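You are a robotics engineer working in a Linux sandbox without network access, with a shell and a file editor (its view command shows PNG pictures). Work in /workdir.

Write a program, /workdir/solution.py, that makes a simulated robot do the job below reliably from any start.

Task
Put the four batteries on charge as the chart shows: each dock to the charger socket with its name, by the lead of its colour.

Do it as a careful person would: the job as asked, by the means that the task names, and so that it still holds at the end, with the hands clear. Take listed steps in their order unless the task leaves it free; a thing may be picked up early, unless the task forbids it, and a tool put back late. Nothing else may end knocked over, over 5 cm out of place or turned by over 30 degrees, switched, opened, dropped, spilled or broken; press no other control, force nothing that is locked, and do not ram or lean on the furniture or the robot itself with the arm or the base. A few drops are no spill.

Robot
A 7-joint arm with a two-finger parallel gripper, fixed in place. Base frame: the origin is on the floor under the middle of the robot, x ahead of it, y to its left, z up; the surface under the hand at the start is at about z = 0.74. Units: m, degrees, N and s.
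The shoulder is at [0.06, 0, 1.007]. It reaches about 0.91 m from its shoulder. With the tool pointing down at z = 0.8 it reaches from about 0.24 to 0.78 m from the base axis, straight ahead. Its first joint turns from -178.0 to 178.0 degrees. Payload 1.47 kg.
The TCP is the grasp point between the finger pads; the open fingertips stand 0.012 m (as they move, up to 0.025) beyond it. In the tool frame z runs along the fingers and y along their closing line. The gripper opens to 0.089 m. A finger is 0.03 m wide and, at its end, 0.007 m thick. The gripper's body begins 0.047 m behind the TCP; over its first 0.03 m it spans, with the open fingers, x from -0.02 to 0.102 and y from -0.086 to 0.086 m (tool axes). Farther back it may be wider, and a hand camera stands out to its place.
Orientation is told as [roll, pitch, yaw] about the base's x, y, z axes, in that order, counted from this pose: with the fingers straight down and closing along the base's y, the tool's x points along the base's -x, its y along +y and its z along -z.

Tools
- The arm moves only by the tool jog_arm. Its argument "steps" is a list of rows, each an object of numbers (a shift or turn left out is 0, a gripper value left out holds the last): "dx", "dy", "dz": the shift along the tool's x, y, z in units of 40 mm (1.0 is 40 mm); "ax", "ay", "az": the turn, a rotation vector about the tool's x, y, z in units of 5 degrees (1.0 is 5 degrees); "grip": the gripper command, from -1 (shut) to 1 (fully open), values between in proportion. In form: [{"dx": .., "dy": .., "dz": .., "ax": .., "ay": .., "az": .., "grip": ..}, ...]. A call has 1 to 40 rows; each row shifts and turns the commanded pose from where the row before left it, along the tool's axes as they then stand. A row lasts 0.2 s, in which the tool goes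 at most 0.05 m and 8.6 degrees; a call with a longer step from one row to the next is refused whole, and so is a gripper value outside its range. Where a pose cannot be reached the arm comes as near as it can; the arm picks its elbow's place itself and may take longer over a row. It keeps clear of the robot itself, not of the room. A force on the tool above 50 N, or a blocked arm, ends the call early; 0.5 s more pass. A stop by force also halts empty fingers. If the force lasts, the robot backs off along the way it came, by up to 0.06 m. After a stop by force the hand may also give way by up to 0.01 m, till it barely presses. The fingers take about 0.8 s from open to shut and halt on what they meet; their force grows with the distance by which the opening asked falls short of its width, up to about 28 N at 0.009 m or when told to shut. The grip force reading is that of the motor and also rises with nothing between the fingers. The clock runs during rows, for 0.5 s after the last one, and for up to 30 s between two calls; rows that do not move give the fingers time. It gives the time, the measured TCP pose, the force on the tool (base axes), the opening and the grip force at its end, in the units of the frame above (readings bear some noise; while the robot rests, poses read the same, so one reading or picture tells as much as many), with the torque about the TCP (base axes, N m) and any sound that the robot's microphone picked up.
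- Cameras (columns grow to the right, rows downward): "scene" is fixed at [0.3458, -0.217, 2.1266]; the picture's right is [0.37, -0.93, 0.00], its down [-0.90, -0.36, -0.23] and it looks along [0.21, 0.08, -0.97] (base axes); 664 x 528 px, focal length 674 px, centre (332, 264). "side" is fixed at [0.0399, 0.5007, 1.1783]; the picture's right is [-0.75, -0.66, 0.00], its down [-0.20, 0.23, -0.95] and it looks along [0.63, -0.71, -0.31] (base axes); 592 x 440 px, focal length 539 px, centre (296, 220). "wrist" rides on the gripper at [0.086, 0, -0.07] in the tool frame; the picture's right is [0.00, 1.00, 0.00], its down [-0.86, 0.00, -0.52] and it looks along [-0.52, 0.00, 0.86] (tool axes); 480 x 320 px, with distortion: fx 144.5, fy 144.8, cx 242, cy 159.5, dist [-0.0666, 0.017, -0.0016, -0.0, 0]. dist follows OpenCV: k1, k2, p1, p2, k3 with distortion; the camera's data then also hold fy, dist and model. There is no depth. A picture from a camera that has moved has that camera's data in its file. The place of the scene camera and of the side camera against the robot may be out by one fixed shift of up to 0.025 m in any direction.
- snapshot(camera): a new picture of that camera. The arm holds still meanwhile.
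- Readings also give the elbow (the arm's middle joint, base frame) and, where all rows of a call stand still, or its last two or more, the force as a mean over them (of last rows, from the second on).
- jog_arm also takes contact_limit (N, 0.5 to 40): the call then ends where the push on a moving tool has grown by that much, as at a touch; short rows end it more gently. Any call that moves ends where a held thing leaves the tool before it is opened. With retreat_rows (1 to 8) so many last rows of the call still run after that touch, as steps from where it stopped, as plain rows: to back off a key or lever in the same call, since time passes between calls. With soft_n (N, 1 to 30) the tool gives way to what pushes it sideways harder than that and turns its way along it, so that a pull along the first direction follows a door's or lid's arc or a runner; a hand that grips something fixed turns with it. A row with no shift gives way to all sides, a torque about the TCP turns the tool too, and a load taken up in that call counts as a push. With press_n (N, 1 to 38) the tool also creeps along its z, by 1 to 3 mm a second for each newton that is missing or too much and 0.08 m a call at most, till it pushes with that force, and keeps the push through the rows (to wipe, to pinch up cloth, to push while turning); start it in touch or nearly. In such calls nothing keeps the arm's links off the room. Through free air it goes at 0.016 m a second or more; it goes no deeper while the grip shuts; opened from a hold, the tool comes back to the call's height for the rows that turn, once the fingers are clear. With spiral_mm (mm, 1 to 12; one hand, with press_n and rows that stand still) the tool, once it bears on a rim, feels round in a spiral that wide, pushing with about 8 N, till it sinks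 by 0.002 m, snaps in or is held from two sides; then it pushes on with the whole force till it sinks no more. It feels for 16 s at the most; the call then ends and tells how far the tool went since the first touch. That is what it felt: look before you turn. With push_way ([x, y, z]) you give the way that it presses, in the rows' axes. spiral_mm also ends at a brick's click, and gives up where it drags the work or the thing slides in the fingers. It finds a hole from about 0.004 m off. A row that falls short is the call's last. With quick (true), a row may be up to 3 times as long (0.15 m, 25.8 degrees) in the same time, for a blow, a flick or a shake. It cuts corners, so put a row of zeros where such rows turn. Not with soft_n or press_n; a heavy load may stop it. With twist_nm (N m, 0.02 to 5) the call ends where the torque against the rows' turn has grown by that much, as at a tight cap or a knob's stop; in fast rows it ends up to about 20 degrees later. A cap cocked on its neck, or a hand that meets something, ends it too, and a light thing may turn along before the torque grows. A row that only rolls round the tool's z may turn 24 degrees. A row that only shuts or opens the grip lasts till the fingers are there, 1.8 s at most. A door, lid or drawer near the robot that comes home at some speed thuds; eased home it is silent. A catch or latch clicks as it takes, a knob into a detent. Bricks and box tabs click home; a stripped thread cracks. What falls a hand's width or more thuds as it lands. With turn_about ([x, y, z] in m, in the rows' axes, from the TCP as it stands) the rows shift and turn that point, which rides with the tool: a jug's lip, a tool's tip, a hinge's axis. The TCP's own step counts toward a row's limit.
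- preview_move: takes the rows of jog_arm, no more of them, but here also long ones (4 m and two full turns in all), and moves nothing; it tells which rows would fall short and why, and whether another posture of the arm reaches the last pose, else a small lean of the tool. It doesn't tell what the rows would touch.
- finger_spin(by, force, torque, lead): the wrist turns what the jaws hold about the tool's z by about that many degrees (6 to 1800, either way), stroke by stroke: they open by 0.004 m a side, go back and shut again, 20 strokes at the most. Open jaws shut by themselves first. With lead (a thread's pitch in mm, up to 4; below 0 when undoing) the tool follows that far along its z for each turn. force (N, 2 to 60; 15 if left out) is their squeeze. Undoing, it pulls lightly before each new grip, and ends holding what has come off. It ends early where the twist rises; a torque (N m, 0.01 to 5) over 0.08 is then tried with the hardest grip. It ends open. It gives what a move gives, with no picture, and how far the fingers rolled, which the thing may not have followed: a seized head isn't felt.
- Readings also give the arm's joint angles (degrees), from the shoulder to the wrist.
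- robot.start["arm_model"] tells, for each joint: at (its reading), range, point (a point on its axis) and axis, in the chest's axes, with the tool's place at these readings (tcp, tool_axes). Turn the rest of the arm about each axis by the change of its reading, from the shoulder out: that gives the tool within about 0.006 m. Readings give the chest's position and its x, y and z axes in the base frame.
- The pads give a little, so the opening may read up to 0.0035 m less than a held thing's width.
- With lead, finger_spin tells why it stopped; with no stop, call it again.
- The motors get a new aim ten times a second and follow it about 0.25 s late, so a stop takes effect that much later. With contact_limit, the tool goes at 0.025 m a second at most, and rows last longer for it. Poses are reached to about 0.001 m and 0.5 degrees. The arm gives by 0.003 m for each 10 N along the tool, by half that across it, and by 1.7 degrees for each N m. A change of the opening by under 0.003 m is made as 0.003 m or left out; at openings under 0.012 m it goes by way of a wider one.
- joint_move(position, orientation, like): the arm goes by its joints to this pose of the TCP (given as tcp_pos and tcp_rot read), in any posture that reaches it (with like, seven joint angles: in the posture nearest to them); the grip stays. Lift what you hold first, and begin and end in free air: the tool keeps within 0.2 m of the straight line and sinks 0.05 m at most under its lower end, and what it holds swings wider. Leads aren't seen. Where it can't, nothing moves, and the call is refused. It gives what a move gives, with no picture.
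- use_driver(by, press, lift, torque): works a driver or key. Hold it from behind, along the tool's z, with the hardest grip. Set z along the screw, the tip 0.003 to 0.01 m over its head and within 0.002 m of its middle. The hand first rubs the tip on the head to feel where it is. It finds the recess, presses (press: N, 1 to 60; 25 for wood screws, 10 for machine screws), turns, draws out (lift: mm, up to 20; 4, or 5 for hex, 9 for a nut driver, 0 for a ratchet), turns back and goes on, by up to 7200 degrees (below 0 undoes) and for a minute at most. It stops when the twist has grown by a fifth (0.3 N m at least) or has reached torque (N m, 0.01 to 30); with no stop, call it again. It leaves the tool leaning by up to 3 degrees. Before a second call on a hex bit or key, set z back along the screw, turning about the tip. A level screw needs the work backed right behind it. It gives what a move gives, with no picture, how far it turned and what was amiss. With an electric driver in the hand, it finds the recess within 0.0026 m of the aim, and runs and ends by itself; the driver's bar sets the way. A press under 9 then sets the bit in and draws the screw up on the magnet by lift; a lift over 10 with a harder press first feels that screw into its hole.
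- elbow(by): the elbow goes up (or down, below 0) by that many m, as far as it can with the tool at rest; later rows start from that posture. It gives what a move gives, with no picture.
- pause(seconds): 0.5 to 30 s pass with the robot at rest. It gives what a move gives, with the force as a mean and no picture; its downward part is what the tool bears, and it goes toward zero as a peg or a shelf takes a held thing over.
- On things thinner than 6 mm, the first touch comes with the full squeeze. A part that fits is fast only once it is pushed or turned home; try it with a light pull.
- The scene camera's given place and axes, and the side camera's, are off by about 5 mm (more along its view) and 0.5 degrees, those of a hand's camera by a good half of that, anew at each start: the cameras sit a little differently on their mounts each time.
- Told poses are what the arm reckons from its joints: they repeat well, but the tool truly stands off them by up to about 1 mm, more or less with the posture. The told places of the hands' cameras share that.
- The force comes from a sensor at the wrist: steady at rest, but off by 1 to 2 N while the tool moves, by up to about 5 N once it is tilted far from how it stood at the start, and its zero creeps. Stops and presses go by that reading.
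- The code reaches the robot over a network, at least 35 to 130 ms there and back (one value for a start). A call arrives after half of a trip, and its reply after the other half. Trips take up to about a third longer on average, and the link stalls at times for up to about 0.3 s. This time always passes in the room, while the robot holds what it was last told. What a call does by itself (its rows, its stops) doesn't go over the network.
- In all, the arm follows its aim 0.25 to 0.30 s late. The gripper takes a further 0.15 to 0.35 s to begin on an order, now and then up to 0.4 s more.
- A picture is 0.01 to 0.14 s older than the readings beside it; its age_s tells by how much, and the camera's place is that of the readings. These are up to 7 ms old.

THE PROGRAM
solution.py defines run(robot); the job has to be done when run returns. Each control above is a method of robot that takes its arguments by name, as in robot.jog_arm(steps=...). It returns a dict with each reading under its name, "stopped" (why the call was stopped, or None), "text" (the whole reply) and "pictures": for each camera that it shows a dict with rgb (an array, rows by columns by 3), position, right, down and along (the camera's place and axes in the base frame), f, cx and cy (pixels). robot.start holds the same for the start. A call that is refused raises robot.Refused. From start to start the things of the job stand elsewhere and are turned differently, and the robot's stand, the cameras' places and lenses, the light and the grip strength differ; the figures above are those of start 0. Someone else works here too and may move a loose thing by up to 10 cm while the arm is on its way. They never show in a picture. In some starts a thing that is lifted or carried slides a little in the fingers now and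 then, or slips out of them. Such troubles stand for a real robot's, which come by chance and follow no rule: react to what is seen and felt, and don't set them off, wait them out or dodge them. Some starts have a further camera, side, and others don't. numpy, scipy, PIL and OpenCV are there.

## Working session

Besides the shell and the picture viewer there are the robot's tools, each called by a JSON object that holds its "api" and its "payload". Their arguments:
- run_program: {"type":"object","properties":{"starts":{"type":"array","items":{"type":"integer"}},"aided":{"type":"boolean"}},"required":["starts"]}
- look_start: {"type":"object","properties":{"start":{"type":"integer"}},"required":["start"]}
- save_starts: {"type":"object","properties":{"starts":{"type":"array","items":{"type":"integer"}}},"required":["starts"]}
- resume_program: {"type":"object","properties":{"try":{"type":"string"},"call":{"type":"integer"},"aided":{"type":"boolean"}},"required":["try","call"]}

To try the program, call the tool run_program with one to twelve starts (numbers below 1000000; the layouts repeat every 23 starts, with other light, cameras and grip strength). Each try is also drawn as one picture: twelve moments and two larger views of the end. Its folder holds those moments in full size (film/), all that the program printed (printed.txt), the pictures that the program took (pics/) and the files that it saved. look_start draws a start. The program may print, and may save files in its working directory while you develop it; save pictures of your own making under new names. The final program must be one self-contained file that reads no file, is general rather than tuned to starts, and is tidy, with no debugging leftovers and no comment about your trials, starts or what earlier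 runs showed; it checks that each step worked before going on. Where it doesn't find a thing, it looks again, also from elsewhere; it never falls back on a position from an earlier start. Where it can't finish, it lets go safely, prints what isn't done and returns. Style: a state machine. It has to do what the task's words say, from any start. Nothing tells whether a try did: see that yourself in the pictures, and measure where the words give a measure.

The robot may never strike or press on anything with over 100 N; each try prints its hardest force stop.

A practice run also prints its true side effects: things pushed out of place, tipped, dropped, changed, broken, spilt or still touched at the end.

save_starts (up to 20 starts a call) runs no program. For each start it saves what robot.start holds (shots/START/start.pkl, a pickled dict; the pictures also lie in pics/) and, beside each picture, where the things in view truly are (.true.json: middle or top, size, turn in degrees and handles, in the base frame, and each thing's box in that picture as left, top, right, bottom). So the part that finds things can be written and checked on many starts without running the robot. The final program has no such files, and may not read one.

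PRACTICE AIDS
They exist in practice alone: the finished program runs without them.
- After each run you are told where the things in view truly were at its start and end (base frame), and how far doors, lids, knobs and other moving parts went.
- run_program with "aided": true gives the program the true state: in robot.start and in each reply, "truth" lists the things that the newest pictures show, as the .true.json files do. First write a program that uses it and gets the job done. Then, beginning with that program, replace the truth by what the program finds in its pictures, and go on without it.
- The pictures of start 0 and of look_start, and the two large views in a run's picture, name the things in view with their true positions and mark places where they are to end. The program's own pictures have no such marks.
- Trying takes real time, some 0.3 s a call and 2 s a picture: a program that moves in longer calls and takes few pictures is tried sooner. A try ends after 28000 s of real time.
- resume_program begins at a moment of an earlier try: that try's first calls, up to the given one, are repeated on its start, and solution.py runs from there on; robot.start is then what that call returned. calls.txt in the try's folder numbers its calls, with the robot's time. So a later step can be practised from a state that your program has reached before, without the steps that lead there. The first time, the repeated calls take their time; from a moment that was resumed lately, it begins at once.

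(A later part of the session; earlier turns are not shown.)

View /workdir/runs/038_start5006/film.png

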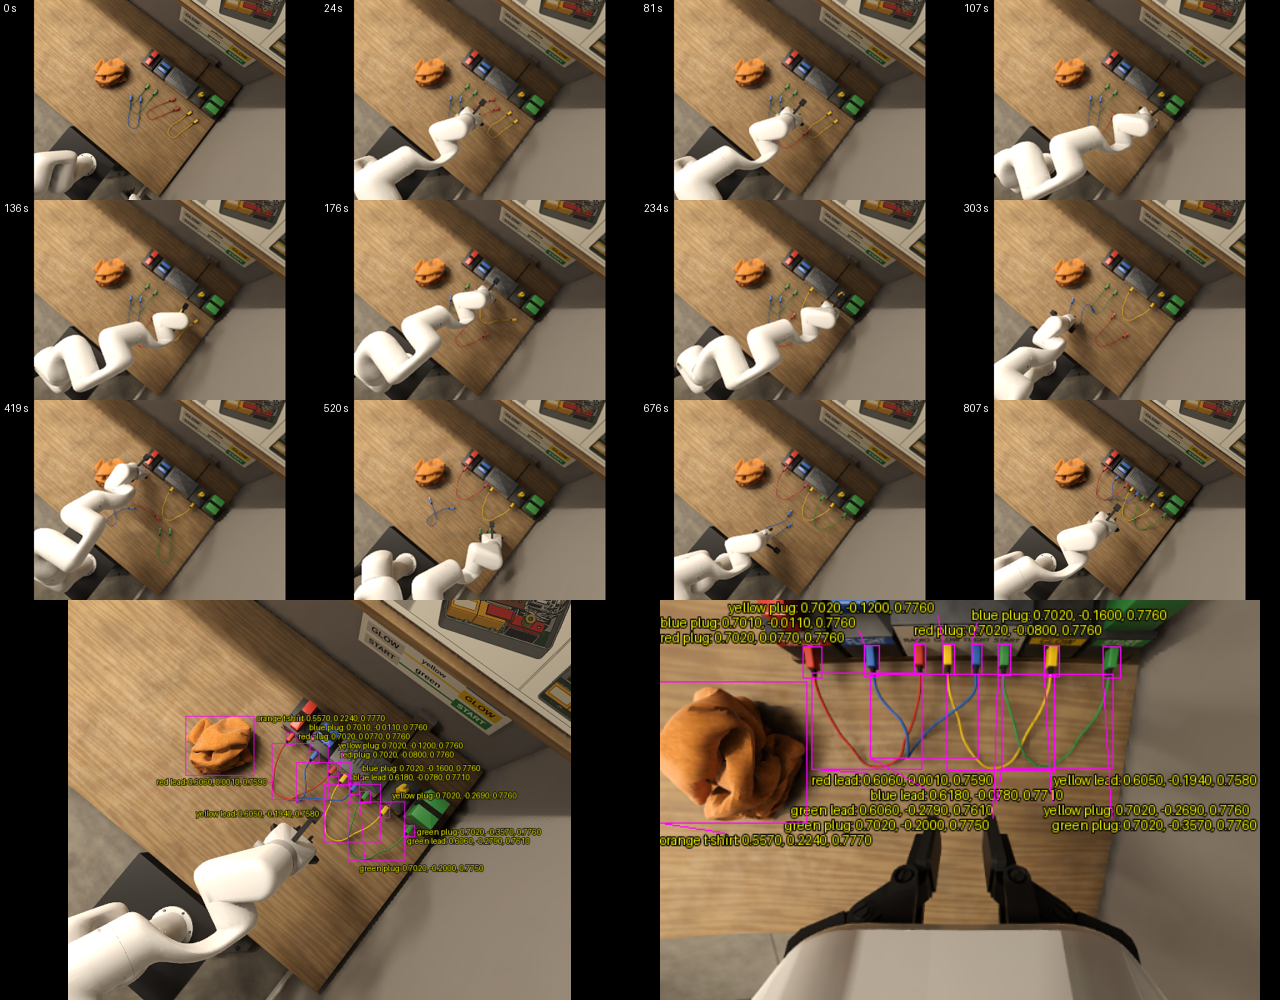

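{"api": "run_program", "payload": {"starts": [5013,5014,5015,5016,5017,5018,5019,5020,5021,5022,5023], "aided": false}}

```text
start 5013: the program ran to its end; ended at 621 s after 345 calls; force stops 0; side effects: none; picture: runs/039_start5013/film.png
truly, at the start (base frame, m): red lead middle [0.573, -0.141, 0.744]; red plug middle [0.674, -0.1, 0.746], turned -90.0 degrees; red plug middle [0.674, -0.16, 0.746], turned -90.0 degrees; blue lead middle [0.543, 0.026, 0.743]; blue plug middle [0.614, 0.107, 0.746], turned -58.0 degrees; blue plug middle [0.646, 0.057, 0.746], turned -58.0 degrees; yellow lead middle [0.564, -0.258, 0.743]; yellow plug middle [0.652, -0.196, 0.746], turned -71.0 degrees; yellow plug middle [0.672, -0.252, 0.746], turned -71.0 degrees; green lead middle [0.487, -0.164, 0.743]; green plug middle [0.567, -0.092, 0.746], turned -64.0 degrees; green plug middle [0.593, -0.146, 0.746], turned -64.0 degrees; orange t-shirt middle [0.557, 0.274, 0.777], its own corners (two of the hem, then the upper outer ends) [[0.577, 0.219, 0.743], [0.54, 0.273, 0.741], [0.574, 0.367, 0.741], [0.607, 0.295, 0.741]], the middle of its top edge [0.574, 0.313, 0.793], 17% lying open
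truly, at the end (base frame, m): red lead middle [0.606, 0.043, 0.759]; red plug middle [0.702, 0.127, 0.776], turned -90.0 degrees; red plug middle [0.702, -0.03, 0.776], turned -90.0 degrees; blue lead middle [0.605, -0.035, 0.759]; blue plug middle [0.702, 0.039, 0.776], turned -90.0 degrees; blue plug middle [0.702, -0.11, 0.776], turned -90.0 degrees; yellow lead middle [0.613, -0.169, 0.761]; yellow plug middle [0.702, -0.07, 0.776], turned -89.0 degrees; yellow plug middle [0.702, -0.219, 0.776], turned -89.0 degrees; green lead middle [0.606, -0.23, 0.759]; green plug middle [0.702, -0.15, 0.776], turned -90.0 degrees; green plug middle [0.702, -0.307, 0.776], turned -90.0 degrees; orange t-shirt middle [0.557, 0.274, 0.777], its own corners (two of the hem, then the upper outer ends) [[0.577, 0.219, 0.743], [0.54, 0.273, 0.741], [0.574, 0.367, 0.741], [0.607, 0.295, 0.741]], the middle of its top edge [0.574, 0.313, 0.793], 17% lying open
All four docks are connected.

start 5014: the program ran to its end; ended at 767 s after 385 calls; force stops 0; side effects: none; picture: runs/039_start5014/film.png
truly, at the start (base frame, m): red lead middle [0.501, -0.184, 0.743]; red plug middle [0.589, -0.12, 0.746], turned -70.0 degrees; red plug middle [0.608, -0.177, 0.746], turned -70.0 degrees; blue lead middle [0.497, 0.078, 0.744]; blue plug middle [0.596, 0.126, 0.746], turned -75.0 degrees; blue plug middle [0.599, 0.074, 0.747], turned -75.0 degrees; yellow lead middle [0.467, -0.249, 0.744]; yellow plug middle [0.57, -0.218, 0.747], turned -87.0 degrees; yellow plug middle [0.572, -0.277, 0.746], turned -90.0 degrees; green lead middle [0.538, 0.016, 0.743]; green plug middle [0.645, 0.008, 0.746], turned -110.0 degrees; green plug middle [0.624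, -0.048, 0.746], turned -110.0 degrees; orange t-shirt middle [0.557, 0.274, 0.777], its own corners (two of the hem, then the upper outer ends) [[0.577, 0.219, 0.743], [0.54, 0.273, 0.741], [0.574, 0.367, 0.741], [0.607, 0.295, 0.741]], the middle of its top edge [0.574, 0.313, 0.793], 17% lying open
truly, at the end (base frame, m): red lead middle [0.606, 0.051, 0.762]; red plug middle [0.702, -0.03, 0.776], turned 90.0 degrees; red plug middle [0.702, 0.127, 0.776], turned 90.0 degrees; blue lead middle [0.605, -0.035, 0.758]; blue plug middle [0.702, 0.039, 0.776], turned -89.0 degrees; blue plug middle [0.702, -0.11, 0.776], turned -90.0 degrees; yellow lead middle [0.605, -0.143, 0.76]; yellow plug middle [0.702, -0.07, 0.776], turned -90.0 degrees; yellow plug middle [0.702, -0.219, 0.776], turned -90.0 degrees; green lead middle [0.606, -0.228, 0.758]; green plug middle [0.702, -0.15, 0.776], turned -90.0 degrees; green plug middle [0.702, -0.307, 0.776], turned -91.0 degrees; orange t-shirt middle [0.557, 0.274, 0.777], its own corners (two of the hem, then the upper outer ends) [[0.577, 0.219, 0.743], [0.54, 0.273, 0.741], [0.574, 0.367, 0.741], [0.607, 0.295, 0.741]], the middle of its top edge [0.574, 0.313, 0.793], 17% lying open
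All four docks are connected.

start 5015: the program ran to its end; ended at 545 s after 317 calls; force stops 0; side effects: none; picture: runs/039_start5015/film.png
truly, at the start (base frame, m): red lead middle [0.472, -0.035, 0.743]; red plug middle [0.578, -0.018, 0.746], turned -97.0 degrees; red plug middle [0.57, -0.078, 0.746], turned -97.0 degrees; blue lead middle [0.481, 0.178, 0.743]; blue plug middle [0.57, 0.238, 0.746], turned -72.0 degrees; blue plug middle [0.588, 0.181, 0.746], turned -72.0 degrees; yellow lead middle [0.525, -0.199, 0.743]; yellow plug middle [0.631, -0.182, 0.746], turned -97.0 degrees; yellow plug middle [0.623, -0.242, 0.746], turned -97.0 degrees; green lead middle [0.503, 0.087, 0.743]; green plug middle [0.609, 0.104, 0.746], turned -97.0 degrees; green plug middle [0.601, 0.044, 0.746], turned -97.0 degrees; orange t-shirt middle [0.557, 0.374, 0.777], its own corners (two of the hem, then the upper outer ends) [[0.577, 0.319, 0.743], [0.54, 0.373, 0.741], [0.574, 0.467, 0.741], [0.607, 0.395, 0.741]], the middle of its top edge [0.574, 0.413, 0.793], 17% lying open
truly, at the end (base frame, m): red lead middle [0.605, 0.148, 0.759]; red plug middle [0.702, 0.227, 0.776], turned -89.0 degrees; red plug middle [0.702, 0.07, 0.776], turned -90.0 degrees; blue lead middle [0.605, 0.064, 0.759]; blue plug middle [0.702, 0.139, 0.776], turned -90.0 degrees; blue plug middle [0.702, -0.01, 0.776], turned -90.0 degrees; yellow lead middle [0.605, -0.044, 0.758]; yellow plug middle [0.702, 0.03, 0.776], turned -90.0 degrees; yellow plug middle [0.702, -0.119, 0.776], turned -90.0 degrees; green lead middle [0.606, -0.129, 0.759]; green plug middle [0.702, -0.05, 0.776], turned -90.0 degrees; green plug middle [0.702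, -0.207, 0.776], turned -90.0 degrees; orange t-shirt middle [0.557, 0.374, 0.777], its own corners (two of the hem, then the upper outer ends) [[0.577, 0.319, 0.743], [0.54, 0.373, 0.741], [0.574, 0.467, 0.741], [0.607, 0.395, 0.741]], the middle of its top edge [0.574, 0.413, 0.793], 17% lying open
All four docks are connected.

start 5016: the program ran to its end; ended at 616 s after 361 calls; force stops 0; side effects: none; picture: runs/039_start5016/film.png
truly, at the start (base frame, m): red lead middle [0.5, -0.128, 0.743]; red plug middle [0.606, -0.115, 0.747], turned -102.0 degrees; red plug middle [0.597, -0.174, 0.746], turned -100.0 degrees; blue lead middle [0.532, 0.113, 0.743]; blue plug middle [0.639, 0.119, 0.746], turned -103.0 degrees; blue plug middle [0.625, 0.06, 0.746], turned -103.0 degrees; yellow lead middle [0.565, -0.28, 0.743]; yellow plug middle [0.673, -0.271, 0.746], turned -102.0 degrees; yellow plug middle [0.661, -0.33, 0.746], turned -102.0 degrees; green lead middle [0.569, -0.065, 0.744]; green plug middle [0.642, 0.016, 0.746], turned -58.0 degrees; green plug middle [0.671, -0.036, 0.746], turned -57.0 degrees; orange t-shirt middle [0.557, 0.274, 0.777], its own corners (two of the hem, then the upper outer ends) [[0.577, 0.219, 0.743], [0.54, 0.273, 0.741], [0.574, 0.367, 0.741], [0.607, 0.295, 0.741]], the middle of its top edge [0.574, 0.313, 0.793], 17% lying open
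truly, at the end (base frame, m): red lead middle [0.606, 0.053, 0.76]; red plug middle [0.702, 0.127, 0.776], turned -90.0 degrees; red plug middle [0.702, -0.03, 0.776], turned -90.0 degrees; blue lead middle [0.605, -0.035, 0.759]; blue plug middle [0.702, 0.039, 0.776], turned -90.0 degrees; blue plug middle [0.702, -0.11, 0.776], turned -90.0 degrees; yellow lead middle [0.605, -0.145, 0.758]; yellow plug middle [0.702, -0.07, 0.776], turned -89.0 degrees; yellow plug middle [0.702, -0.219, 0.776], turned -90.0 degrees; green lead middle [0.606, -0.229, 0.76]; green plug middle [0.702, -0.15, 0.776], turned -90.0 degrees; green plug middle [0.702, -0.307, 0.776], turned -91.0 degrees; orange t-shirt middle [0.557, 0.274, 0.777], its own corners (two of the hem, then the upper outer ends) [[0.577, 0.219, 0.743], [0.54, 0.273, 0.741], [0.574, 0.367, 0.741], [0.607, 0.295, 0.741]], the middle of its top edge [0.574, 0.313, 0.793], 17% lying open
All four docks are connected.

start 5017: the program ran to its end; ended at 526 s after 319 calls; force stops 0; side effects: none; picture: runs/039_start5017/film.png
truly, at the start (base frame, m): red lead middle [0.482, -0.25, 0.743]; red plug middle [0.574, -0.194, 0.746], turned -75.0 degrees; red plug middle [0.59, -0.252, 0.746], turned -75.0 degrees; blue lead middle [0.554, 0.031, 0.743]; blue plug middle [0.652, 0.076, 0.746], turned -82.0 degrees; blue plug middle [0.661, 0.017, 0.746], turned -82.0 degrees; yellow lead middle [0.465, -0.35, 0.743]; yellow plug middle [0.557, -0.295, 0.746], turned -75.0 degrees; yellow plug middle [0.572, -0.353, 0.746], turned -75.0 degrees; green lead middle [0.561, -0.14, 0.743]; green plug middle [0.669, -0.133, 0.746], turned -102.0 degrees; green plug middle [0.656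, -0.191, 0.746], turned -102.0 degrees; orange t-shirt middle [0.557, 0.224, 0.777], its own corners (two of the hem, then the upper outer ends) [[0.577, 0.169, 0.743], [0.54, 0.223, 0.741], [0.574, 0.317, 0.741], [0.607, 0.245, 0.741]], the middle of its top edge [0.574, 0.263, 0.793], 17% lying open
truly, at the end (base frame, m): red lead middle [0.606, -0.001, 0.759]; red plug middle [0.702, 0.077, 0.776], turned -90.0 degrees; red plug middle [0.702, -0.08, 0.776], turned -90.0 degrees; blue lead middle [0.605, -0.086, 0.758]; blue plug middle [0.702, -0.011, 0.776], turned -89.0 degrees; blue plug middle [0.702, -0.16, 0.776], turned -90.0 degrees; yellow lead middle [0.605, -0.194, 0.759]; yellow plug middle [0.702, -0.12, 0.776], turned -90.0 degrees; yellow plug middle [0.702, -0.269, 0.776], turned -90.0 degrees; green lead middle [0.606, -0.28, 0.759]; green plug middle [0.702, -0.2, 0.776], turned -90.0 degrees; green plug middle [0.702, -0.357, 0.776], turned -90.0 degrees; orange t-shirt middle [0.557, 0.224, 0.777], its own corners (two of the hem, then the upper outer ends) [[0.577, 0.169, 0.743], [0.54, 0.223, 0.741], [0.574, 0.317, 0.741], [0.607, 0.245, 0.741]], the middle of its top edge [0.574, 0.263, 0.793], 17% lying open
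All four docks are connected.

start 5018: the program ran to its end; ended at 1073 s after 636 calls; force stops 0; side effects: none; picture: runs/039_start5018/film.png
truly, at the start (base frame, m): red lead middle [0.53, -0.089, 0.743]; red plug middle [0.637, -0.099, 0.746], turned -112.0 degrees; red plug middle [0.615, -0.155, 0.746], turned -112.0 degrees; blue lead middle [0.439, 0.096, 0.743]; blue plug middle [0.543, 0.123, 0.746], turned -92.0 degrees; blue plug middle [0.541, 0.063, 0.746], turned -92.0 degrees; yellow lead middle [0.534, -0.35, 0.743]; yellow plug middle [0.617, -0.292, 0.746], turned -62.0 degrees; yellow plug middle [0.645, -0.344, 0.746], turned -62.0 degrees; green lead middle [0.562, 0.021, 0.747]; green plug middle [0.672, 0.03, 0.746], turned -107.0 degrees; green plug middle [0.654, -0.028, 0.746], turned -107.0 degrees
truly, at the end (base frame, m): red lead middle [0.606, 0.049, 0.759]; red plug middle [0.702, 0.127, 0.776], turned -90.0 degrees; red plug middle [0.702, -0.03, 0.776], turned -90.0 degrees; blue lead middle [0.674, -0.072, 0.77]; blue plug middle [0.701, -0.11, 0.777], turned -70.0 degrees; blue plug middle [0.701, 0.039, 0.776], turned -23.0 degrees; yellow lead middle [0.606, -0.134, 0.758]; yellow plug middle [0.702, -0.07, 0.776], turned -90.0 degrees; yellow plug middle [0.702, -0.219, 0.776], turned -90.0 degrees; green lead middle [0.606, -0.232, 0.763]; green plug middle [0.702, -0.15, 0.776], turned -90.0 degrees; green plug middle [0.702, -0.307, 0.776], turned -90.0 degrees; orange t-shirt middle [0.557, 0.274, 0.777], its own corners (two of the hem, then the upper outer ends) [[0.577, 0.219, 0.743], [0.54, 0.273, 0.741], [0.575, 0.366, 0.741], [0.607, 0.295, 0.741]], the middle of its top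 edge [0.574, 0.313, 0.793], 17% lying open
Not done: these leads are not connected: yellow.

start 5019: the program ran to its end; ended at 653 s after 347 calls; force stops 0; side effects: none; picture: runs/039_start5019/film.png
truly, at the start (base frame, m): red lead middle [0.515, -0.11, 0.744]; red plug middle [0.621, -0.125, 0.746], turned -116.0 degrees; red plug middle [0.597, -0.18, 0.746], turned -113.0 degrees; blue lead middle [0.545, 0.103, 0.743]; blue plug middle [0.647, 0.137, 0.746], turned -87.0 degrees; blue plug middle [0.649, 0.077, 0.746], turned -87.0 degrees; yellow lead middle [0.532, -0.281, 0.743]; yellow plug middle [0.632, -0.241, 0.746], turned -84.0 degrees; yellow plug middle [0.638, -0.3, 0.746], turned -84.0 degrees; green lead middle [0.484, -0.097, 0.744]; green plug middle [0.559, -0.018, 0.747], turned -59.0 degrees; green plug middle [0.588, -0.071, 0.747], turned -61.0 degrees
truly, at the end (base frame, m): red lead middle [0.606, 0.053, 0.761]; red plug middle [0.702, -0.03, 0.776], turned 90.0 degrees; red plug middle [0.702, 0.127, 0.776], turned 90.0 degrees; blue lead middle [0.605, -0.036, 0.759]; blue plug middle [0.702, 0.039, 0.776], turned -90.0 degrees; blue plug middle [0.702, -0.11, 0.776], turned -90.0 degrees; yellow lead middle [0.605, -0.144, 0.758]; yellow plug middle [0.702, -0.07, 0.776], turned -90.0 degrees; yellow plug middle [0.702, -0.219, 0.776], turned -90.0 degrees; green lead middle [0.606, -0.23, 0.76]; green plug middle [0.701, -0.15, 0.777], turned -90.0 degrees; green plug middle [0.702, -0.307, 0.776], turned -90.0 degrees; orange t-shirt middle [0.557, 0.274, 0.777], its own corners (two of the hem, then the upper outer ends) [[0.577, 0.219, 0.743], [0.54, 0.273, 0.741], [0.575, 0.366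, 0.741], [0.607, 0.295, 0.741]], the middle of its top edge [0.574, 0.313, 0.793], 17% lying open
All four docks are connected.

start 5020: the program ran to its end; ended at 673 s after 367 calls; force stops 0; side effects: none; picture: runs/039_start5020/film.png
truly, at the start (base frame, m): red lead middle [0.496, -0.191, 0.745]; red plug middle [0.586, -0.136, 0.747], turned -74.0 degrees; red plug middle [0.604, -0.186, 0.747], turned -74.0 degrees; blue lead middle [0.471, 0.124, 0.743]; blue plug middle [0.576, 0.097, 0.746], turned -121.0 degrees; blue plug middle [0.545, 0.045, 0.746], turned -121.0 degrees; yellow lead middle [0.562, -0.186, 0.743]; yellow plug middle [0.669, -0.195, 0.746], turned -114.0 degrees; yellow plug middle [0.647, -0.251, 0.746], turned -111.0 degrees; green lead middle [0.515, -0.021, 0.743]; green plug middle [0.622, -0.024, 0.746], turned -108.0 degrees; green plug middle [0.604, -0.082, 0.746], turned -108.0 degrees; orange t-shirt middle [0.557, 0.274, 0.777], its own corners (two of the hem, then the upper outer ends) [[0.577, 0.219, 0.743], [0.54, 0.273, 0.741], [0.574, 0.367, 0.741], [0.607, 0.295, 0.741]], the middle of its top edge [0.574, 0.313, 0.793], 17% lying open
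truly, at the end (base frame, m): red lead middle [0.605, 0.05, 0.759]; red plug middle [0.702, 0.127, 0.776], turned -90.0 degrees; red plug middle [0.702, -0.03, 0.776], turned -90.0 degrees; blue lead middle [0.605, -0.036, 0.758]; blue plug middle [0.702, 0.039, 0.776], turned -90.0 degrees; blue plug middle [0.702, -0.11, 0.776], turned -90.0 degrees; yellow lead middle [0.605, -0.144, 0.759]; yellow plug middle [0.702, -0.07, 0.776], turned -90.0 degrees; yellow plug middle [0.702, -0.219, 0.776], turned -90.0 degrees; green lead middle [0.606, -0.229, 0.759]; green plug middle [0.702, -0.15, 0.776], turned -90.0 degrees; green plug middle [0.702, -0.307, 0.776], turned -90.0 degrees; orange t-shirt middle [0.557, 0.274, 0.777], its own corners (two of the hem, then the upper outer ends) [[0.577, 0.219, 0.743], [0.54, 0.273, 0.741], [0.574, 0.367, 0.741], [0.607, 0.295, 0.741]], the middle of its top edge [0.574, 0.313, 0.793], 17% lying open
All four docks are connected.

start 5021: the program ran to its end; ended at 682 s after 351 calls; force stops 0; side effects: none; picture: runs/039_start5021/film.png
truly, at the start (base frame, m): red lead middle [0.568, -0.139, 0.744]; red plug middle [0.674, -0.118, 0.746], turned -95.0 degrees; red plug middle [0.668, -0.178, 0.746], turned -95.0 degrees; blue lead middle [0.466, 0.061, 0.743]; blue plug middle [0.566, 0.102, 0.746], turned -84.0 degrees; blue plug middle [0.572, 0.042, 0.746], turned -84.0 degrees; yellow lead middle [0.464, -0.289, 0.743]; yellow plug middle [0.549, -0.224, 0.746], turned -69.0 degrees; yellow plug middle [0.571, -0.28, 0.746], turned -69.0 degrees; green lead middle [0.539, -0.094, 0.744]; green plug middle [0.611, -0.014, 0.746], turned -57.0 degrees; green plug middle [0.643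, -0.064, 0.747], turned -59.0 degrees; orange t-shirt middle [0.557, 0.274, 0.777], its own corners (two of the hem, then the upper outer ends) [[0.577, 0.219, 0.743], [0.54, 0.273, 0.741], [0.575, 0.366, 0.741], [0.607, 0.295, 0.741]], the middle of its top edge [0.574, 0.313, 0.793], 17% lying open
truly, at the end (base frame, m): red lead middle [0.607, 0.052, 0.763]; red plug middle [0.702, -0.03, 0.777], turned 90.0 degrees; red plug middle [0.702, 0.127, 0.776], turned 90.0 degrees; blue lead middle [0.605, -0.036, 0.759]; blue plug middle [0.702, 0.039, 0.776], turned -90.0 degrees; blue plug middle [0.702, -0.11, 0.776], turned -90.0 degrees; yellow lead middle [0.605, -0.144, 0.759]; yellow plug middle [0.702, -0.07, 0.776], turned -90.0 degrees; yellow plug middle [0.702, -0.219, 0.776], turned -90.0 degrees; green lead middle [0.607, -0.233, 0.762]; green plug middle [0.702, -0.307, 0.776], turned 90.0 degrees; green plug middle [0.701, -0.15, 0.775], turned 91.0 degrees; orange t-shirt middle [0.557, 0.274, 0.777], its own corners (two of the hem, then the upper outer ends) [[0.577, 0.219, 0.743], [0.54, 0.273, 0.741], [0.575, 0.366, 0.741], [0.607, 0.295, 0.741]], the middle of its top edge [0.574, 0.313, 0.793], 17% lying open
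All four docks are connected.

start 5022: the program ran to its end; ended at 639 s after 365 calls; force stops 0; side effects: none; picture: runs/039_start5022/film.png
truly, at the start (base frame, m): red lead middle [0.479, -0.141, 0.743]; red plug middle [0.578, -0.1, 0.746], turned -84.0 degrees; red plug middle [0.585, -0.159, 0.746], turned -84.0 degrees; blue lead middle [0.522, 0.094, 0.743]; blue plug middle [0.627, 0.118, 0.746], turned -93.0 degrees; blue plug middle [0.624, 0.058, 0.746], turned -93.0 degrees; yellow lead middle [0.453, -0.267, 0.743]; yellow plug middle [0.546, -0.213, 0.746], turned -76.0 degrees; yellow plug middle [0.561, -0.271, 0.746], turned -76.0 degrees; green lead middle [0.562, -0.05, 0.743]; green plug middle [0.668, -0.049, 0.746], turned -103.0 degrees; green plug middle [0.655, -0.108, 0.746], turned -103.0 degrees
truly, at the end (base frame, m): red lead middle [0.606, 0.05, 0.76]; red plug middle [0.702, 0.127, 0.776], turned -90.0 degrees; red plug middle [0.702, -0.03, 0.776], turned -90.0 degrees; blue lead middle [0.605, -0.036, 0.758]; blue plug middle [0.702, 0.039, 0.776], turned -90.0 degrees; blue plug middle [0.702, -0.11, 0.776], turned -90.0 degrees; yellow lead middle [0.605, -0.145, 0.759]; yellow plug middle [0.702, -0.07, 0.776], turned -90.0 degrees; yellow plug middle [0.702, -0.219, 0.776], turned -90.0 degrees; green lead middle [0.606, -0.224, 0.76]; green plug middle [0.702, -0.15, 0.776], turned -90.0 degrees; green plug middle [0.702, -0.307, 0.776], turned -90.0 degrees; orange t-shirt middle [0.557, 0.274, 0.777], its own corners (two of the hem, then the upper outer ends) [[0.577, 0.219, 0.743], [0.54, 0.273, 0.741], [0.574, 0.367, 0.741], [0.607, 0.295, 0.741]], the middle of its top edge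 [0.574, 0.313, 0.793], 17% lying open
All four docks are connected.

start 5023: the program ran to its end; ended at 672 s after 357 calls; force stops 0; side effects: none; picture: runs/039_start5023/film.png
truly, at the start (base frame, m): red lead middle [0.48, -0.061, 0.744]; red plug middle [0.574, -0.012, 0.746], turned -78.0 degrees; red plug middle [0.588, -0.065, 0.747], turned -78.0 degrees; blue lead middle [0.52, 0.254, 0.743]; blue plug middle [0.626, 0.236, 0.746], turned -116.0 degrees; blue plug middle [0.6, 0.182, 0.746], turned -116.0 degrees; yellow lead middle [0.469, -0.102, 0.744]; yellow plug middle [0.581, -0.146, 0.746], turned -120.0 degrees; yellow plug middle [0.504, -0.2, 0.746], turned -138.0 degrees; green lead middle [0.539, 0.025, 0.743]; green plug middle [0.635, 0.075, 0.746], turned -79.0 degrees; green plug middle [0.647, 0.016, 0.746], turned -79.0 degrees
truly, at the end (base frame, m): red lead middle [0.605, 0.146, 0.766]; red plug middle [0.702, 0.07, 0.776], turned 90.0 degrees; red plug middle [0.701, 0.227, 0.776], turned 19.0 degrees; blue lead middle [0.605, 0.064, 0.759]; blue plug middle [0.702, 0.139, 0.776], turned -90.0 degrees; blue plug middle [0.702, -0.01, 0.776], turned -90.0 degrees; yellow lead middle [0.605, -0.045, 0.761]; yellow plug middle [0.702, -0.119, 0.776], turned 90.0 degrees; yellow plug middle [0.702, 0.03, 0.776], turned 90.0 degrees; green lead middle [0.606, -0.128, 0.76]; green plug middle [0.702, -0.05, 0.777], turned -90.0 degrees; green plug middle [0.702, -0.207, 0.776], turned -90.0 degrees; orange t-shirt middle [0.557, 0.374, 0.777], its own corners (two of the hem, then the upper outer ends) [[0.577, 0.319, 0.743], [0.54, 0.373, 0.741], [0.574, 0.467, 0.741], [0.607, 0.395, 0.741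]], the middle of its top edge [0.574, 0.413, 0.793], 17% lying open
All four docks are connected.
```

View /workdir/runs/039_start5018/film.png

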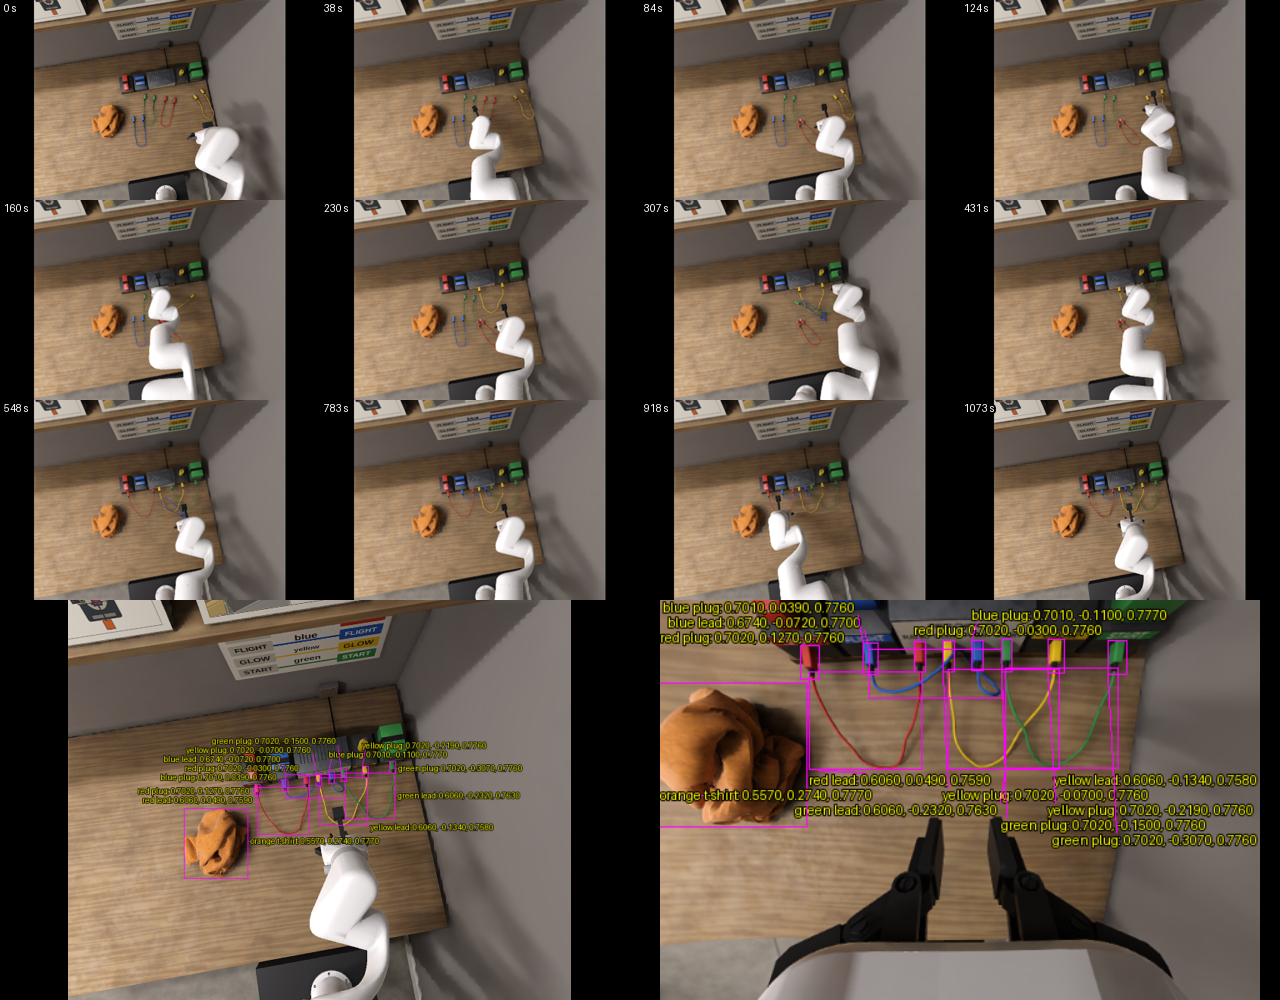

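```bash
cd /workdir && md5sum solution.py && ls runs/039_start5018 runs/039_start5018/film && ls runs/039_start5018/pics | wc -l && ls runs/039_start5018/pics | grep png | tail -40 && cat runs/039_start5018/printed.txt && ls src dev && cat final.sh build.sh
```

```text
458fb425bb1fbbc43c0cccccd9f6849b  solution.py
runs/039_start5018:
calls.txt
film
film.png
pics
printed.txt
solution.py

runs/039_start5018/film:
00_0s.png
01_38s.png
02_84s.png
03_124s.png
04_160s.png
05_230s.png
06_307s.png
07_431s.png
08_548s.png
09_783s.png
10_918s.png
11_1073s.png
416
605_wrist.png
607_wrist.png
609_wrist.png
611_wrist.png
614_wrist.png
616_wrist.png
618_wrist.png
620_wrist.png
622_wrist.png
624_wrist.png
626_wrist.png
628_wrist.png
630_wrist.png
632_wrist.png
634_wrist.png
636_wrist.png
638_wrist.png
640_wrist.png
642_wrist.png
644_wrist.png
646_wrist.png
648_wrist.png
651_wrist.png
653_wrist.png
655_wrist.png
657_wrist.png
659_wrist.png
661_wrist.png
663_wrist.png
665_wrist.png
667_wrist.png
669_wrist.png
671_wrist.png
673_wrist.png
675_wrist.png
677_wrist.png
679_wrist.png
682_wrist.png
684_wrist.png
686_wrist.png
Not done: these leads are not connected: yellow.
dev:
at.py
base.py
brief.sh
cam.py
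crossed.py
e1.py
e2.py
e3.py
e4.py
held.py
ins.py
jumps.py
load.py
mkresume.py
multi.py
notes.py
odd.sh
passing.py
plan.py
pushes.py
replay.py
sheet.py
snag_test.py
sweep_test.py
t14.py
t15.py
t16.py
t17.py
t18.py
t19.py
t20.py
t21.py
t22.py
wind2.py
winding.py

src:
a_head.py
b_view.py
c_plug.py
d_arm.py
e_job.py
t1.py
t10.py
t11.py
t12.py
t13.py
t2.py
t3.py
t4.py
t5.py
t6.py
t7.py
t8.py
t9.py
v0.py
x1.py
x2.py
x3.py
x4.py
z_dev.py
#!/bin/bash
cd /workdir; cat src/a_head.py src/b_view.py src/c_plug.py src/d_arm.py src/e_job.py | grep -v '^ *note(' | grep -v '# dev$' > solution.py; python3 -m py_compile solution.py
#!/bin/bash
cd /workdir; cat src/a_head.py src/b_view.py src/c_plug.py src/d_arm.py src/e_job.py src/z_dev.py > solution.py; python3 -m py_compile solution.py
```

```bash
cd /workdir && cat src/e_job.py
```

```text
# --------------------------------------------------------------------------------------------- job

FIRST_LOOKS = [(0.5, 0.0, 0.96), (0.47, 0.08, 0.99), (0.47, -0.08, 0.99), (0.52, 0.0, 0.93)]
SURVEY_LOOKS = [(-0.19, 0.0, 0.17, 17), (-0.26, 0.08, 0.15, 0), (-0.26, -0.08, 0.15, 0),
                (-0.16, -0.14, 0.13, 10), (-0.16, 0.14, 0.13, 10)]
AIMS = [(0, 0), (0, 0.004), (0, -0.004), (0.003, 0), (-0.003, 0),
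        (0.003, 0.004), (-0.003, 0.004), (0.003, -0.004), (-0.003, -0.004)]
AIM_HIGH, PUSH_STEP, RIM_DEPTH = 0.002, 0.002, 0.0032
ROCK_FORCE, MAX_PUSH, HOME_STEPS = 15.0, 34.0, 3
GOOD_GAP, MAX_GAP = 0.0013, 0.0028
# Where a held plug's front edge may show. A lit front face makes the plug look longer; at a socket it is in shade.
SHIFTS_ON_TABLE, SHIFTS_AT_SOCKET = (-0.003, 0.009), (-0.0012, 0.0038)
MAX_SETBACKS, MAX_STAGINGS, MAX_SURVEYS = 20, 3, 80


class Job:
    """The state machine. Each state is a method that returns the next state, or None at the end.

    prepare -> find_station -> survey -> choose -> approach -> grasp -> carry -> insert -> verify -> survey
    choose and approach go to relocate when a lead has to be moved clear first, carry and insert go to put_down
    when they fail, verify goes to reseat when a plug is not home, and survey ends by inspect -> finish.
    """

    def __init__(self, robot):
        self.arm = Arm(robot)
        self.mount = self.wood = self.station = None
        self.leads, self.views, self.table = [], [], None
        self.lead = self.socket = self.plug = self.grip = self.transfer = None
        self.held = None
        self.station_looks, self.surveys = iter(FIRST_LOOKS), 0

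    # Helpers

    @property
    def taken(self):
        return [y for lead in self.leads for y in lead.seated]

    @property
    def todo(self):
        return [lead for lead in self.leads if lead.open_sockets and lead.setbacks < MAX_SETBACKS]

    def pose(self, x, y, z, tilt=TILT):
        """The tool facing the station, at a place in the station's frame."""
        return Frame(self.station.to_base([x, y, z]), hand(self.station.heading, tilt))

    def look(self):
        return self.arm.look(self.mount, self.wood)

    def travel(self, pose):
        """Goes to a pose over everything that lies on the table, turning the hand where there is room."""
        ends = [frame.at_height(max(frame.origin[2] - TABLE, TRAVEL_Z)) for frame in (self.arm.tool, pose)]
        turns = [turning_place(self.station, end) for end in ends if abs(wrap(end.heading - self.station.heading)) > 5]
        return self.arm.move(ends[0], *turns, ends[1], pose)

    def lying_on(self, lead):
        """The colours of the other leads that lie on this one."""
        return set().union(*(self.table.lying_on(plug) for plug in lead.plugs)) - {lead.colour}

    def in_the_way(self, lead):
        """The loose leads to move before this one is taken up, the topmost first. It may be one of them itself."""
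        tangled = self.lying_on(lead)
        as_found = {other.colour for other in self.todo if not other.seated and not other.stagings}
        if lead.colour in as_found:
            tangled |= self.table.touching(lead.colour) & as_found
        found = [other for other in self.todo if other.blocks(lead) or other.colour in tangled]
        if tangled or self.table.is_crossed(lead.plugs):
            found.append(lead)
        return sorted((other for other in found if other.plugs and not other.seated and other.stagings < MAX_STAGINGS),
                      key=lambda other: len(self.lying_on(other)))

    def next_end(self, lead):
        """The plug and socket to join next: the end that leads the way there, and so that the cable gets no loop."""
        if lead.seated:
            return lead.plugs[0], lead.open_sockets[0]
        if len(lead.plugs) == 1:
            return lead.plugs[0], lead.sockets[int(self.table.curl(lead.plugs[0]) > 0)]
        plugs = sorted(lead.plugs, key=lambda plug: self.table.curl(plug) + 300 * plug.frame.origin[1])
        end = int(np.mean(lead.sockets) > np.mean(lead.places, axis=0)[1])
        return plugs[end], lead.sockets[end]

    def take(self, grip, play):
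        """Comes down to within some play of a grip and shuts the jaws. Tells whether the fingers got there."""
        arm = self.arm
        arm.jaws(grip.opening)
        entry = grip.pose.moved([grip.run_in, 0, 0])
        if not self.travel(entry.raised(0.025)):
            return False
        rest = arm.force
        arm.move(*[entry] * bool(grip.run_in), grip.pose, contact_limit=4)
        if np.linalg.norm(arm.tool.origin - grip.pose.origin) > play or np.linalg.norm(arm.force - rest) > 12:
            return False
        arm.jaws(grip.gap)
        return True

    def take_plug(self):
        """Takes the chosen plug by its body. Tells whether the fingers feel it, and no cable with it."""
        if not self.take(self.grip, 0.0035):
            return False
        self.held = self.plug.frame.from_base(self.arm.tool.origin) * [1, 0, 1]
        return MIN_WIDTH < self.arm.opening < (FLAT_WIDTH if self.grip.clutter > MAX_CLUTTER else MAX_WIDTH)

    def let_go(self):
        """Opens the jaws a little and draws the fingers straight out."""
        arm = self.arm
        arm.jaws(max(arm.opening + 0.01 * (arm.grip == -1), 0.02))
        arm.move(arm.tool.moved([0, 0, -0.04]))
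        arm.jaws(NARROW_OPENING)
        self.held = None

    def withdraw(self):
        """Lets go and lifts the hand slowly. Where a cable has caught on a finger, it gives way and tries again."""
        arm = self.arm
        self.let_go()
        low = arm.tool
        for _ in range(4):
            if arm.move(arm.tool.at_height(FREE_Z), contact_limit=6):
                break
            pull = arm.force * [1, 1, 0]
            note("snag", pull)
            slack = Frame(arm.tool.origin + 0.03 * pull / (np.linalg.norm(pull) + 0.5), low.axes)
            arm.move(slack.at_height(low.origin[2] - TABLE), contact_limit=6)
            arm.jaws(0)
            if arm.opening > EMPTY_WIDTH:
                arm.jaws(NARROW_OPENING)
        if arm.grip == -1:
            arm.jaws(NARROW_OPENING)

    def setback(self):
        self.lead.setbacks += 1
        return self.survey

    def holds_plug(self, least, most):
        """Whether the plug is felt and seen to be held as it was taken. Setbacks make the picture count less."""
        if not MIN_WIDTH < self.arm.opening < MAX_WIDTH:
            note("held width", self.arm.opening)
            return False
        plug = Frame(self.arm.tool.origin, self.arm.tool.axes @ hand(0).T).moved(-self.held)
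        shift = find_end(self.look(), self.lead.colour, plug, 1)
        note("held", shift, self.arm.opening)
        if shift is None:
            return self.lead.setbacks > 5 and self.arm.opening < FLAT_WIDTH
        return max(least - shift, shift - most) < 0.0004 * self.lead.setbacks

    def holding(self, plug):
        """The tool's pose that brings the held plug into this frame."""
        return Frame(plug.to_base(self.held), plug.axes @ hand(0))

    def aiming(self, back, side, up):
        """The tool's pose with the pin's tip at an offset from the socket's mouth, allowing for the arm's sag."""
        return self.holding(self.station.moved([-PIN_TIP - back, self.socket + side, SOCKET_Z + AIM_HIGH + up]))

    def push(self, entry):
        """Pushes on from the pose of first touch, and past the snap to the socket's bottom. Else it draws back.

        Tells "home", "rim" or "stuck".
        """
        arm, way = self.arm, self.station.axes[:, 0]
        arm.move(Frame(entry.origin - 0.003 * way, entry.axes), step=0.005)
        start, rest, pushed, outcome = arm.tool.origin, arm.force, 0.0, None
        arm.snapped, steps_past_snap = False, 0
        trace = []  # dev
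        while outcome is None:
            steps_past_snap += arm.snapped
            arm.nudge(PUSH_STEP * way)
            pushed += PUSH_STEP
            trace.append(f"{(arm.tool.origin - entry.origin) @ way * 1000:.1f}:{(rest - arm.force) @ way:.0f}")  # dev
            if not arm.snapped and (rest - arm.force) @ way > ROCK_FORCE:
                arm.rock(self.station.to_base([0, self.socket, SOCKET_Z]))
                trace.append("R")  # dev
            depth, force = (arm.tool.origin - entry.origin) @ way, (rest - arm.force) @ way
            if arm.snapped:
                outcome = "home" if steps_past_snap == HOME_STEPS or force > MAX_PUSH else None
            elif force > ROCK_FORCE + 4 * self.lead.jams and depth < RIM_DEPTH:
                outcome = "rim"
            elif force > MAX_PUSH or pushed > 0.032 or arm.opening < MIN_WIDTH:
                outcome = "stuck"
        note("push", self.lead.colour, self.socket, outcome, *trace, arm.force - rest)
        arm.nudge(way * ((arm.tool.origin - start) @ way - pushed if outcome == "home" else -pushed))
        return outcome

    def gap_before(self, lead, socket):
        """Goes before a socket and sees how far the lead's plug stands off the face; None if it is not there."""
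        self.travel(self.pose(-0.1, socket, TRAVEL_Z))
        gap = seat_gap(self.look(), self.station, lead.colour, socket)
        note("gap", lead.colour, socket, gap)
        return gap

    # States

    def prepare(self):
        """Turns the hand so that its camera is on the far side, by the way that unwinds the wrist."""
        arm = self.arm
        middle = np.array([0.42, np.clip(arm.tool.origin[1], -0.1, 0.1), 1.03])
        arm.move(Frame(middle, arm.tool.axes @ turn("z", -np.sign(arm.joints[6]) * 90)))
        first = Frame(np.array(FIRST_LOOKS[0]), hand(0, 25))
        arm.move(first)
        arm.settle(first)
        return self.find_station

    def find_station(self):
        """Finds the station, fits the camera's mount on it, and reads which socket belongs to which dock."""
        arm, place = self.arm, next(self.station_looks, None)
        if place is None:
            return self.finish
        arm.move(Frame(np.array(place), hand(0, 25)))
        arm.jaws(FULL_OPENING)
        views = [arm.look()]
        mount = views[0].mount = rough_mount(views[0])
        self.station = rough_station(views[0])
        if self.station is None:
            return self.find_station
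        arm.move(self.pose(-0.14, place[1] / 4, 0.13, tilt=22))
        views.append(arm.look(mount))
        arm.jaws(NARROW_OPENING)
        for y in (-0.12, 0, 0.12):
            arm.move(self.pose(-0.125, y + place[1] / 4, 0.07))
            views.append(arm.look(mount))
        fit = adjust(views, mount, rough_station(views[3]) or self.station)
        if fit is None:
            return self.find_station
        self.mount, self.station = fit
        self.wood = wood_colour(views[0], self.station)
        for view in views:
            view.wood = self.wood
        wiring = read_station(views, self.station)
        note("station", self.station.origin, self.station.heading, wiring)
        if wiring is None:
            return self.find_station
        self.leads = [Lead(colour, self.station, sorted(sockets)) for colour, sockets in wiring.items()]
        return self.survey

    def survey(self):
        """Maps the table and finds the loose plugs, from more places while some are missing."""
        self.surveys += 1
        self.travel(self.pose(*SURVEY_LOOKS[0]))
        self.arm.settle(self.pose(*SURVEY_LOOKS[0]))
        if not self.todo or self.surveys > MAX_SURVEYS:
            return self.inspect
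        self.views, found = [], {lead.colour: [] for lead in self.todo}
        for place in SURVEY_LOOKS:
            if self.views:
                self.travel(self.pose(*place))
            self.views.append(self.look())
            for lead in self.todo:
                found[lead.colour] += find_plugs(self.views[-1], self.station, lead.colour, self.taken)
                best = distinct(found[lead.colour])[:len(lead.open_sockets)]
                lead.plugs = [plug for plug in best if plug.sure] or best[:1]
            if len(self.views) > 2 and all(sum(plug.sure for plug in lead.plugs) == len(lead.open_sockets)
                                           for lead in self.todo):
                break
        self.table = Table(self.views, self.station, self.taken)
        note("survey", len(self.views), {l.colour: [(*self.station.from_base(p.frame.origin)[:2], p.frame.heading, p.match, self.table.curl(p)) for p in l.plugs] for l in self.todo})
        for lead in self.todo:
            for socket in lead.tried - lead.seated:
                if seat_gap(self.views[0], self.station, lead.colour, socket) is not None:
                    self.lead, self.socket = lead, socket
                    return self.verify
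        return self.choose

    def choose(self):
        """Picks the next plug and socket, or a lead that has to be pulled out of the way first."""
        def rank(lead):
            patience = 12 if lead.seated else 5
            return (lead.setbacks // patience, len(lead.open_sockets), len(self.in_the_way(lead)),
                    -max(x for x, _ in lead.places))

        seen = [lead for lead in self.todo if lead.plugs]
        if not seen:
            for lead in self.todo:
                lead.setbacks += 5
            return self.survey
        lead = min(seen, key=rank)
        note("touch", {l.colour: (self.table.touching(l.colour), self.lying_on(l)) for l in seen if self.table.touching(l.colour) or self.lying_on(l)})
        for other in self.in_the_way(lead):
            other.stagings += 1
            self.transfer = next(filter(None, lead_transfers(self.table, other)), None)
            note("stage", other.colour, "for", lead.colour, self.transfer is not None)
            if self.transfer:
                self.lead = other
                return self.relocate
        self.lead = lead
        self.plug, self.socket = self.next_end(lead)
        return self.approach

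    def approach(self):
        """Looks at the chosen plug from near by and decides whether it can be taken as it lies."""
        lead = self.lead
        x, y, _ = self.station.from_base(self.plug.frame.origin)
        share = ramp(x, -0.24, -0.12)
        near, far = self.pose(min(x - 0.04 - 0.025 * share, -0.07), y, 0.085, TILT * share), self.pose(*SURVEY_LOOKS[0])
        poses = (near.toward(far, step) for step in np.arange(0, 1, 0.05))
        self.travel(next((pose for pose in poses if self.table.is_clear(pose)), far))
        view = self.look()
        nearby = sorted((plug for plug in find_plugs(view, self.station, lead.colour, self.taken)
                         if plug.sure and plug.distance(self.plug) < 0.04),
                        key=self.plug.distance)[:len(lead.open_sockets)]
        found = nearby and nearby[0].distance(self.plug) < 0.015
        if not found and self.plug.sure and lead.misses == 0:
            note("approach: not found", lead.colour)
            lead.misses += 1
            return self.setback()
        self.table, self.grip = Table(self.views + [view], self.station, self.taken), None
        if found:
            self.plug = nearby[0]
            self.grip = body_grip(view, self.table, self.plug, GRIP_BACK)
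        note("approach", lead.colour, self.socket, self.station.from_base(self.plug.frame.origin)[:2], "heading", self.plug.frame.heading, self.plug.match, self.grip and (self.grip.clutter, self.grip.opening))
        for tolerance in lead.tolerance * np.array([1, 1.5, 2.5, 4, 8]):
            if self.grip and self.grip.clutter < tolerance and lead.misses < 2:
                return self.grasp
            self.transfer = plug_transfer(view, self.table, lead, self.plug, nearby, tolerance)
            note("tow", tolerance, self.transfer is not None)
            if self.transfer:
                lead.tows += 1
                lead.setbacks += 1
                return self.relocate
        return self.grasp if self.grip else self.setback()

    def relocate(self):
        """Lifts a lead, or one end of it, free of the others and lays it down elsewhere."""
        arm, grip, path = self.arm, self.transfer.grip, self.transfer.path
        note("relocate", self.lead.colour, self.station.from_base(grip.pose.origin), grip.pose.heading, grip.clutter, "top", path[0].origin[2] - TABLE, "to", self.station.from_base(path[-1].origin), path[-1].heading)
        taken = self.take(grip, 0.007) and EMPTY_WIDTH < arm.opening < grip.width
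        note("taken", taken, arm.opening)
        arrived = taken and arm.move(*path, contact_limit=5)
        if taken and not arrived and arm.opening > EMPTY_WIDTH:
            arm.move(arm.tool.at_height(path[-1].origin[2] - TABLE), contact_limit=4)
        self.withdraw()
        self.lead.used_grips.append(grip.pose.origin)
        if taken:
            self.lead.misses = 0
        note("arrived" if arrived else "not arrived")
        return self.survey if arrived else self.setback()

    def grasp(self):
        """Takes the plug from the table."""
        if self.take_plug() and self.holds_plug(*SHIFTS_ON_TABLE):
            self.lead.misses = 0
            return self.carry
        self.lead.misses += 1
        self.withdraw()
        return self.setback()

    def carry(self):
        """Brings the plug before its socket and checks that it has not slid in the fingers."""
        arm = self.arm
        lifted, before = arm.tool.at_height(0.085), self.aiming(0.03, 0, 0.025)
        turned = turning_place(self.station, lifted.toward(before, 0.35).at_height(0.085))
        arrived = arm.move(lifted, turned, before, self.aiming(0.01, 0, 0), contact_limit=7)
        return self.insert if arrived and self.holds_plug(*SHIFTS_AT_SOCKET) else self.put_down

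    def insert(self):
        """Pushes the plug home, aiming a little to the sides when its pin meets the socket's rim."""
        self.lead.tried.add(self.socket)
        self.lead.seated.discard(self.socket)
        for side, up in AIMS:
            outcome = self.push(self.aiming(0, side, up))
            if outcome == "home":
                self.lead.seated.add(self.socket)
                self.let_go()
                return self.verify
            if outcome == "stuck" or self.arm.opening < MIN_WIDTH:
                break
        self.arm.move(self.aiming(0.03, side, up), contact_limit=20)
        self.lead.jams += 1
        return self.put_down

    def put_down(self):
        """Lays the plug on a free place, so that it can be taken anew."""
        arm = self.arm
        if arm.opening > 0.002:
            lifted = turning_place(self.station, arm.tool.at_height(0.085))
            places = plug_places(self.table, self.lead, arm.tool)
            arm.move(lifted, *[self.holding(place).at_height(0.085) for place in places[:1]], contact_limit=7)
            arm.move(arm.tool.at_height(PLUG_HALF[2] + self.held[2]), contact_limit=3)
        note("put down", self.lead.colour)
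        self.withdraw()
        return self.setback()

    def verify(self):
        """Looks whether the plug is home. It must have been heard to snap in; a small gap is worth one more push."""
        lead, gap = self.lead, self.gap_before(self.lead, self.socket)
        if gap is None or gap >= MAX_GAP:
            lead.seated.discard(self.socket)
        if self.socket in lead.seated and (gap < GOOD_GAP or lead.reseats or lead.setbacks >= MAX_SETBACKS):
            lead.setbacks = lead.tows = lead.reseats = 0
            return self.survey
        if gap is None or lead.setbacks >= MAX_SETBACKS:
            lead.tried.discard(self.socket)
            return self.setback()
        self.plug = Plug(lead.colour, socket_frame(self.station, self.socket).moved([-gap, 0, 0]), 1.0)
        return self.reseat

    def reseat(self):
        """Takes a plug that sticks in its socket without being home, to draw it back and push it in anew."""
        pose = grip_pose(self.plug.frame.to_base([GRIP_BACK, 0, 0]), self.station.heading, TILT)
        self.grip = Grip(pose.raised(SOCKET_Z - PLUG_HALF[2]), 0.022, 0.0)
        self.lead.setbacks += 1
        self.lead.reseats += 1
        if self.take_plug():
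            return self.insert
        self.let_go()
        return self.verify

    def inspect(self):
        """Looks at every plug that was put in once more, and from close by at those that do not seem home."""
        def home(gap):
            return gap is not None and gap < MAX_GAP

        gaps = {}
        for sockets in (DOCKS[:2], PORTS, DOCKS[2:]):
            self.travel(self.pose(-0.1, sockets.mean(), TRAVEL_Z))
            view = self.look()
            gaps |= {y: seat_gap(view, self.station, lead.colour, y)
                     for lead in self.leads for y in lead.seated if y in sockets}
        note("inspect", gaps)
        for lead in self.leads:
            lead.seated = {y for y in lead.seated if home(gaps[y]) or home(self.gap_before(lead, y))}
        return self.survey if self.todo and self.surveys <= MAX_SURVEYS else self.finish

    def finish(self):
        """Takes the empty hand away and tells what is not done."""
        if not self.leads:
            print("Not done: the charging station could not be found or read, so no dock is connected.")
            return None
        if self.held is not None:
            self.put_down()
        self.travel(self.pose(-0.22, 0, 0.22))
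        missing = ", ".join(lead.colour for lead in self.leads if lead.open_sockets)
        print(f"Not done: these leads are not connected: {missing}." if missing else "All four docks are connected.")
        return None


def run(robot):
    job = Job(robot)
    state = job.prepare
    while state:
        try:
            state = state()
        except robot.Refused as refusal:
            print(f"The robot refused a move: {refusal}")
            state = None if state == job.finish else job.finish
```

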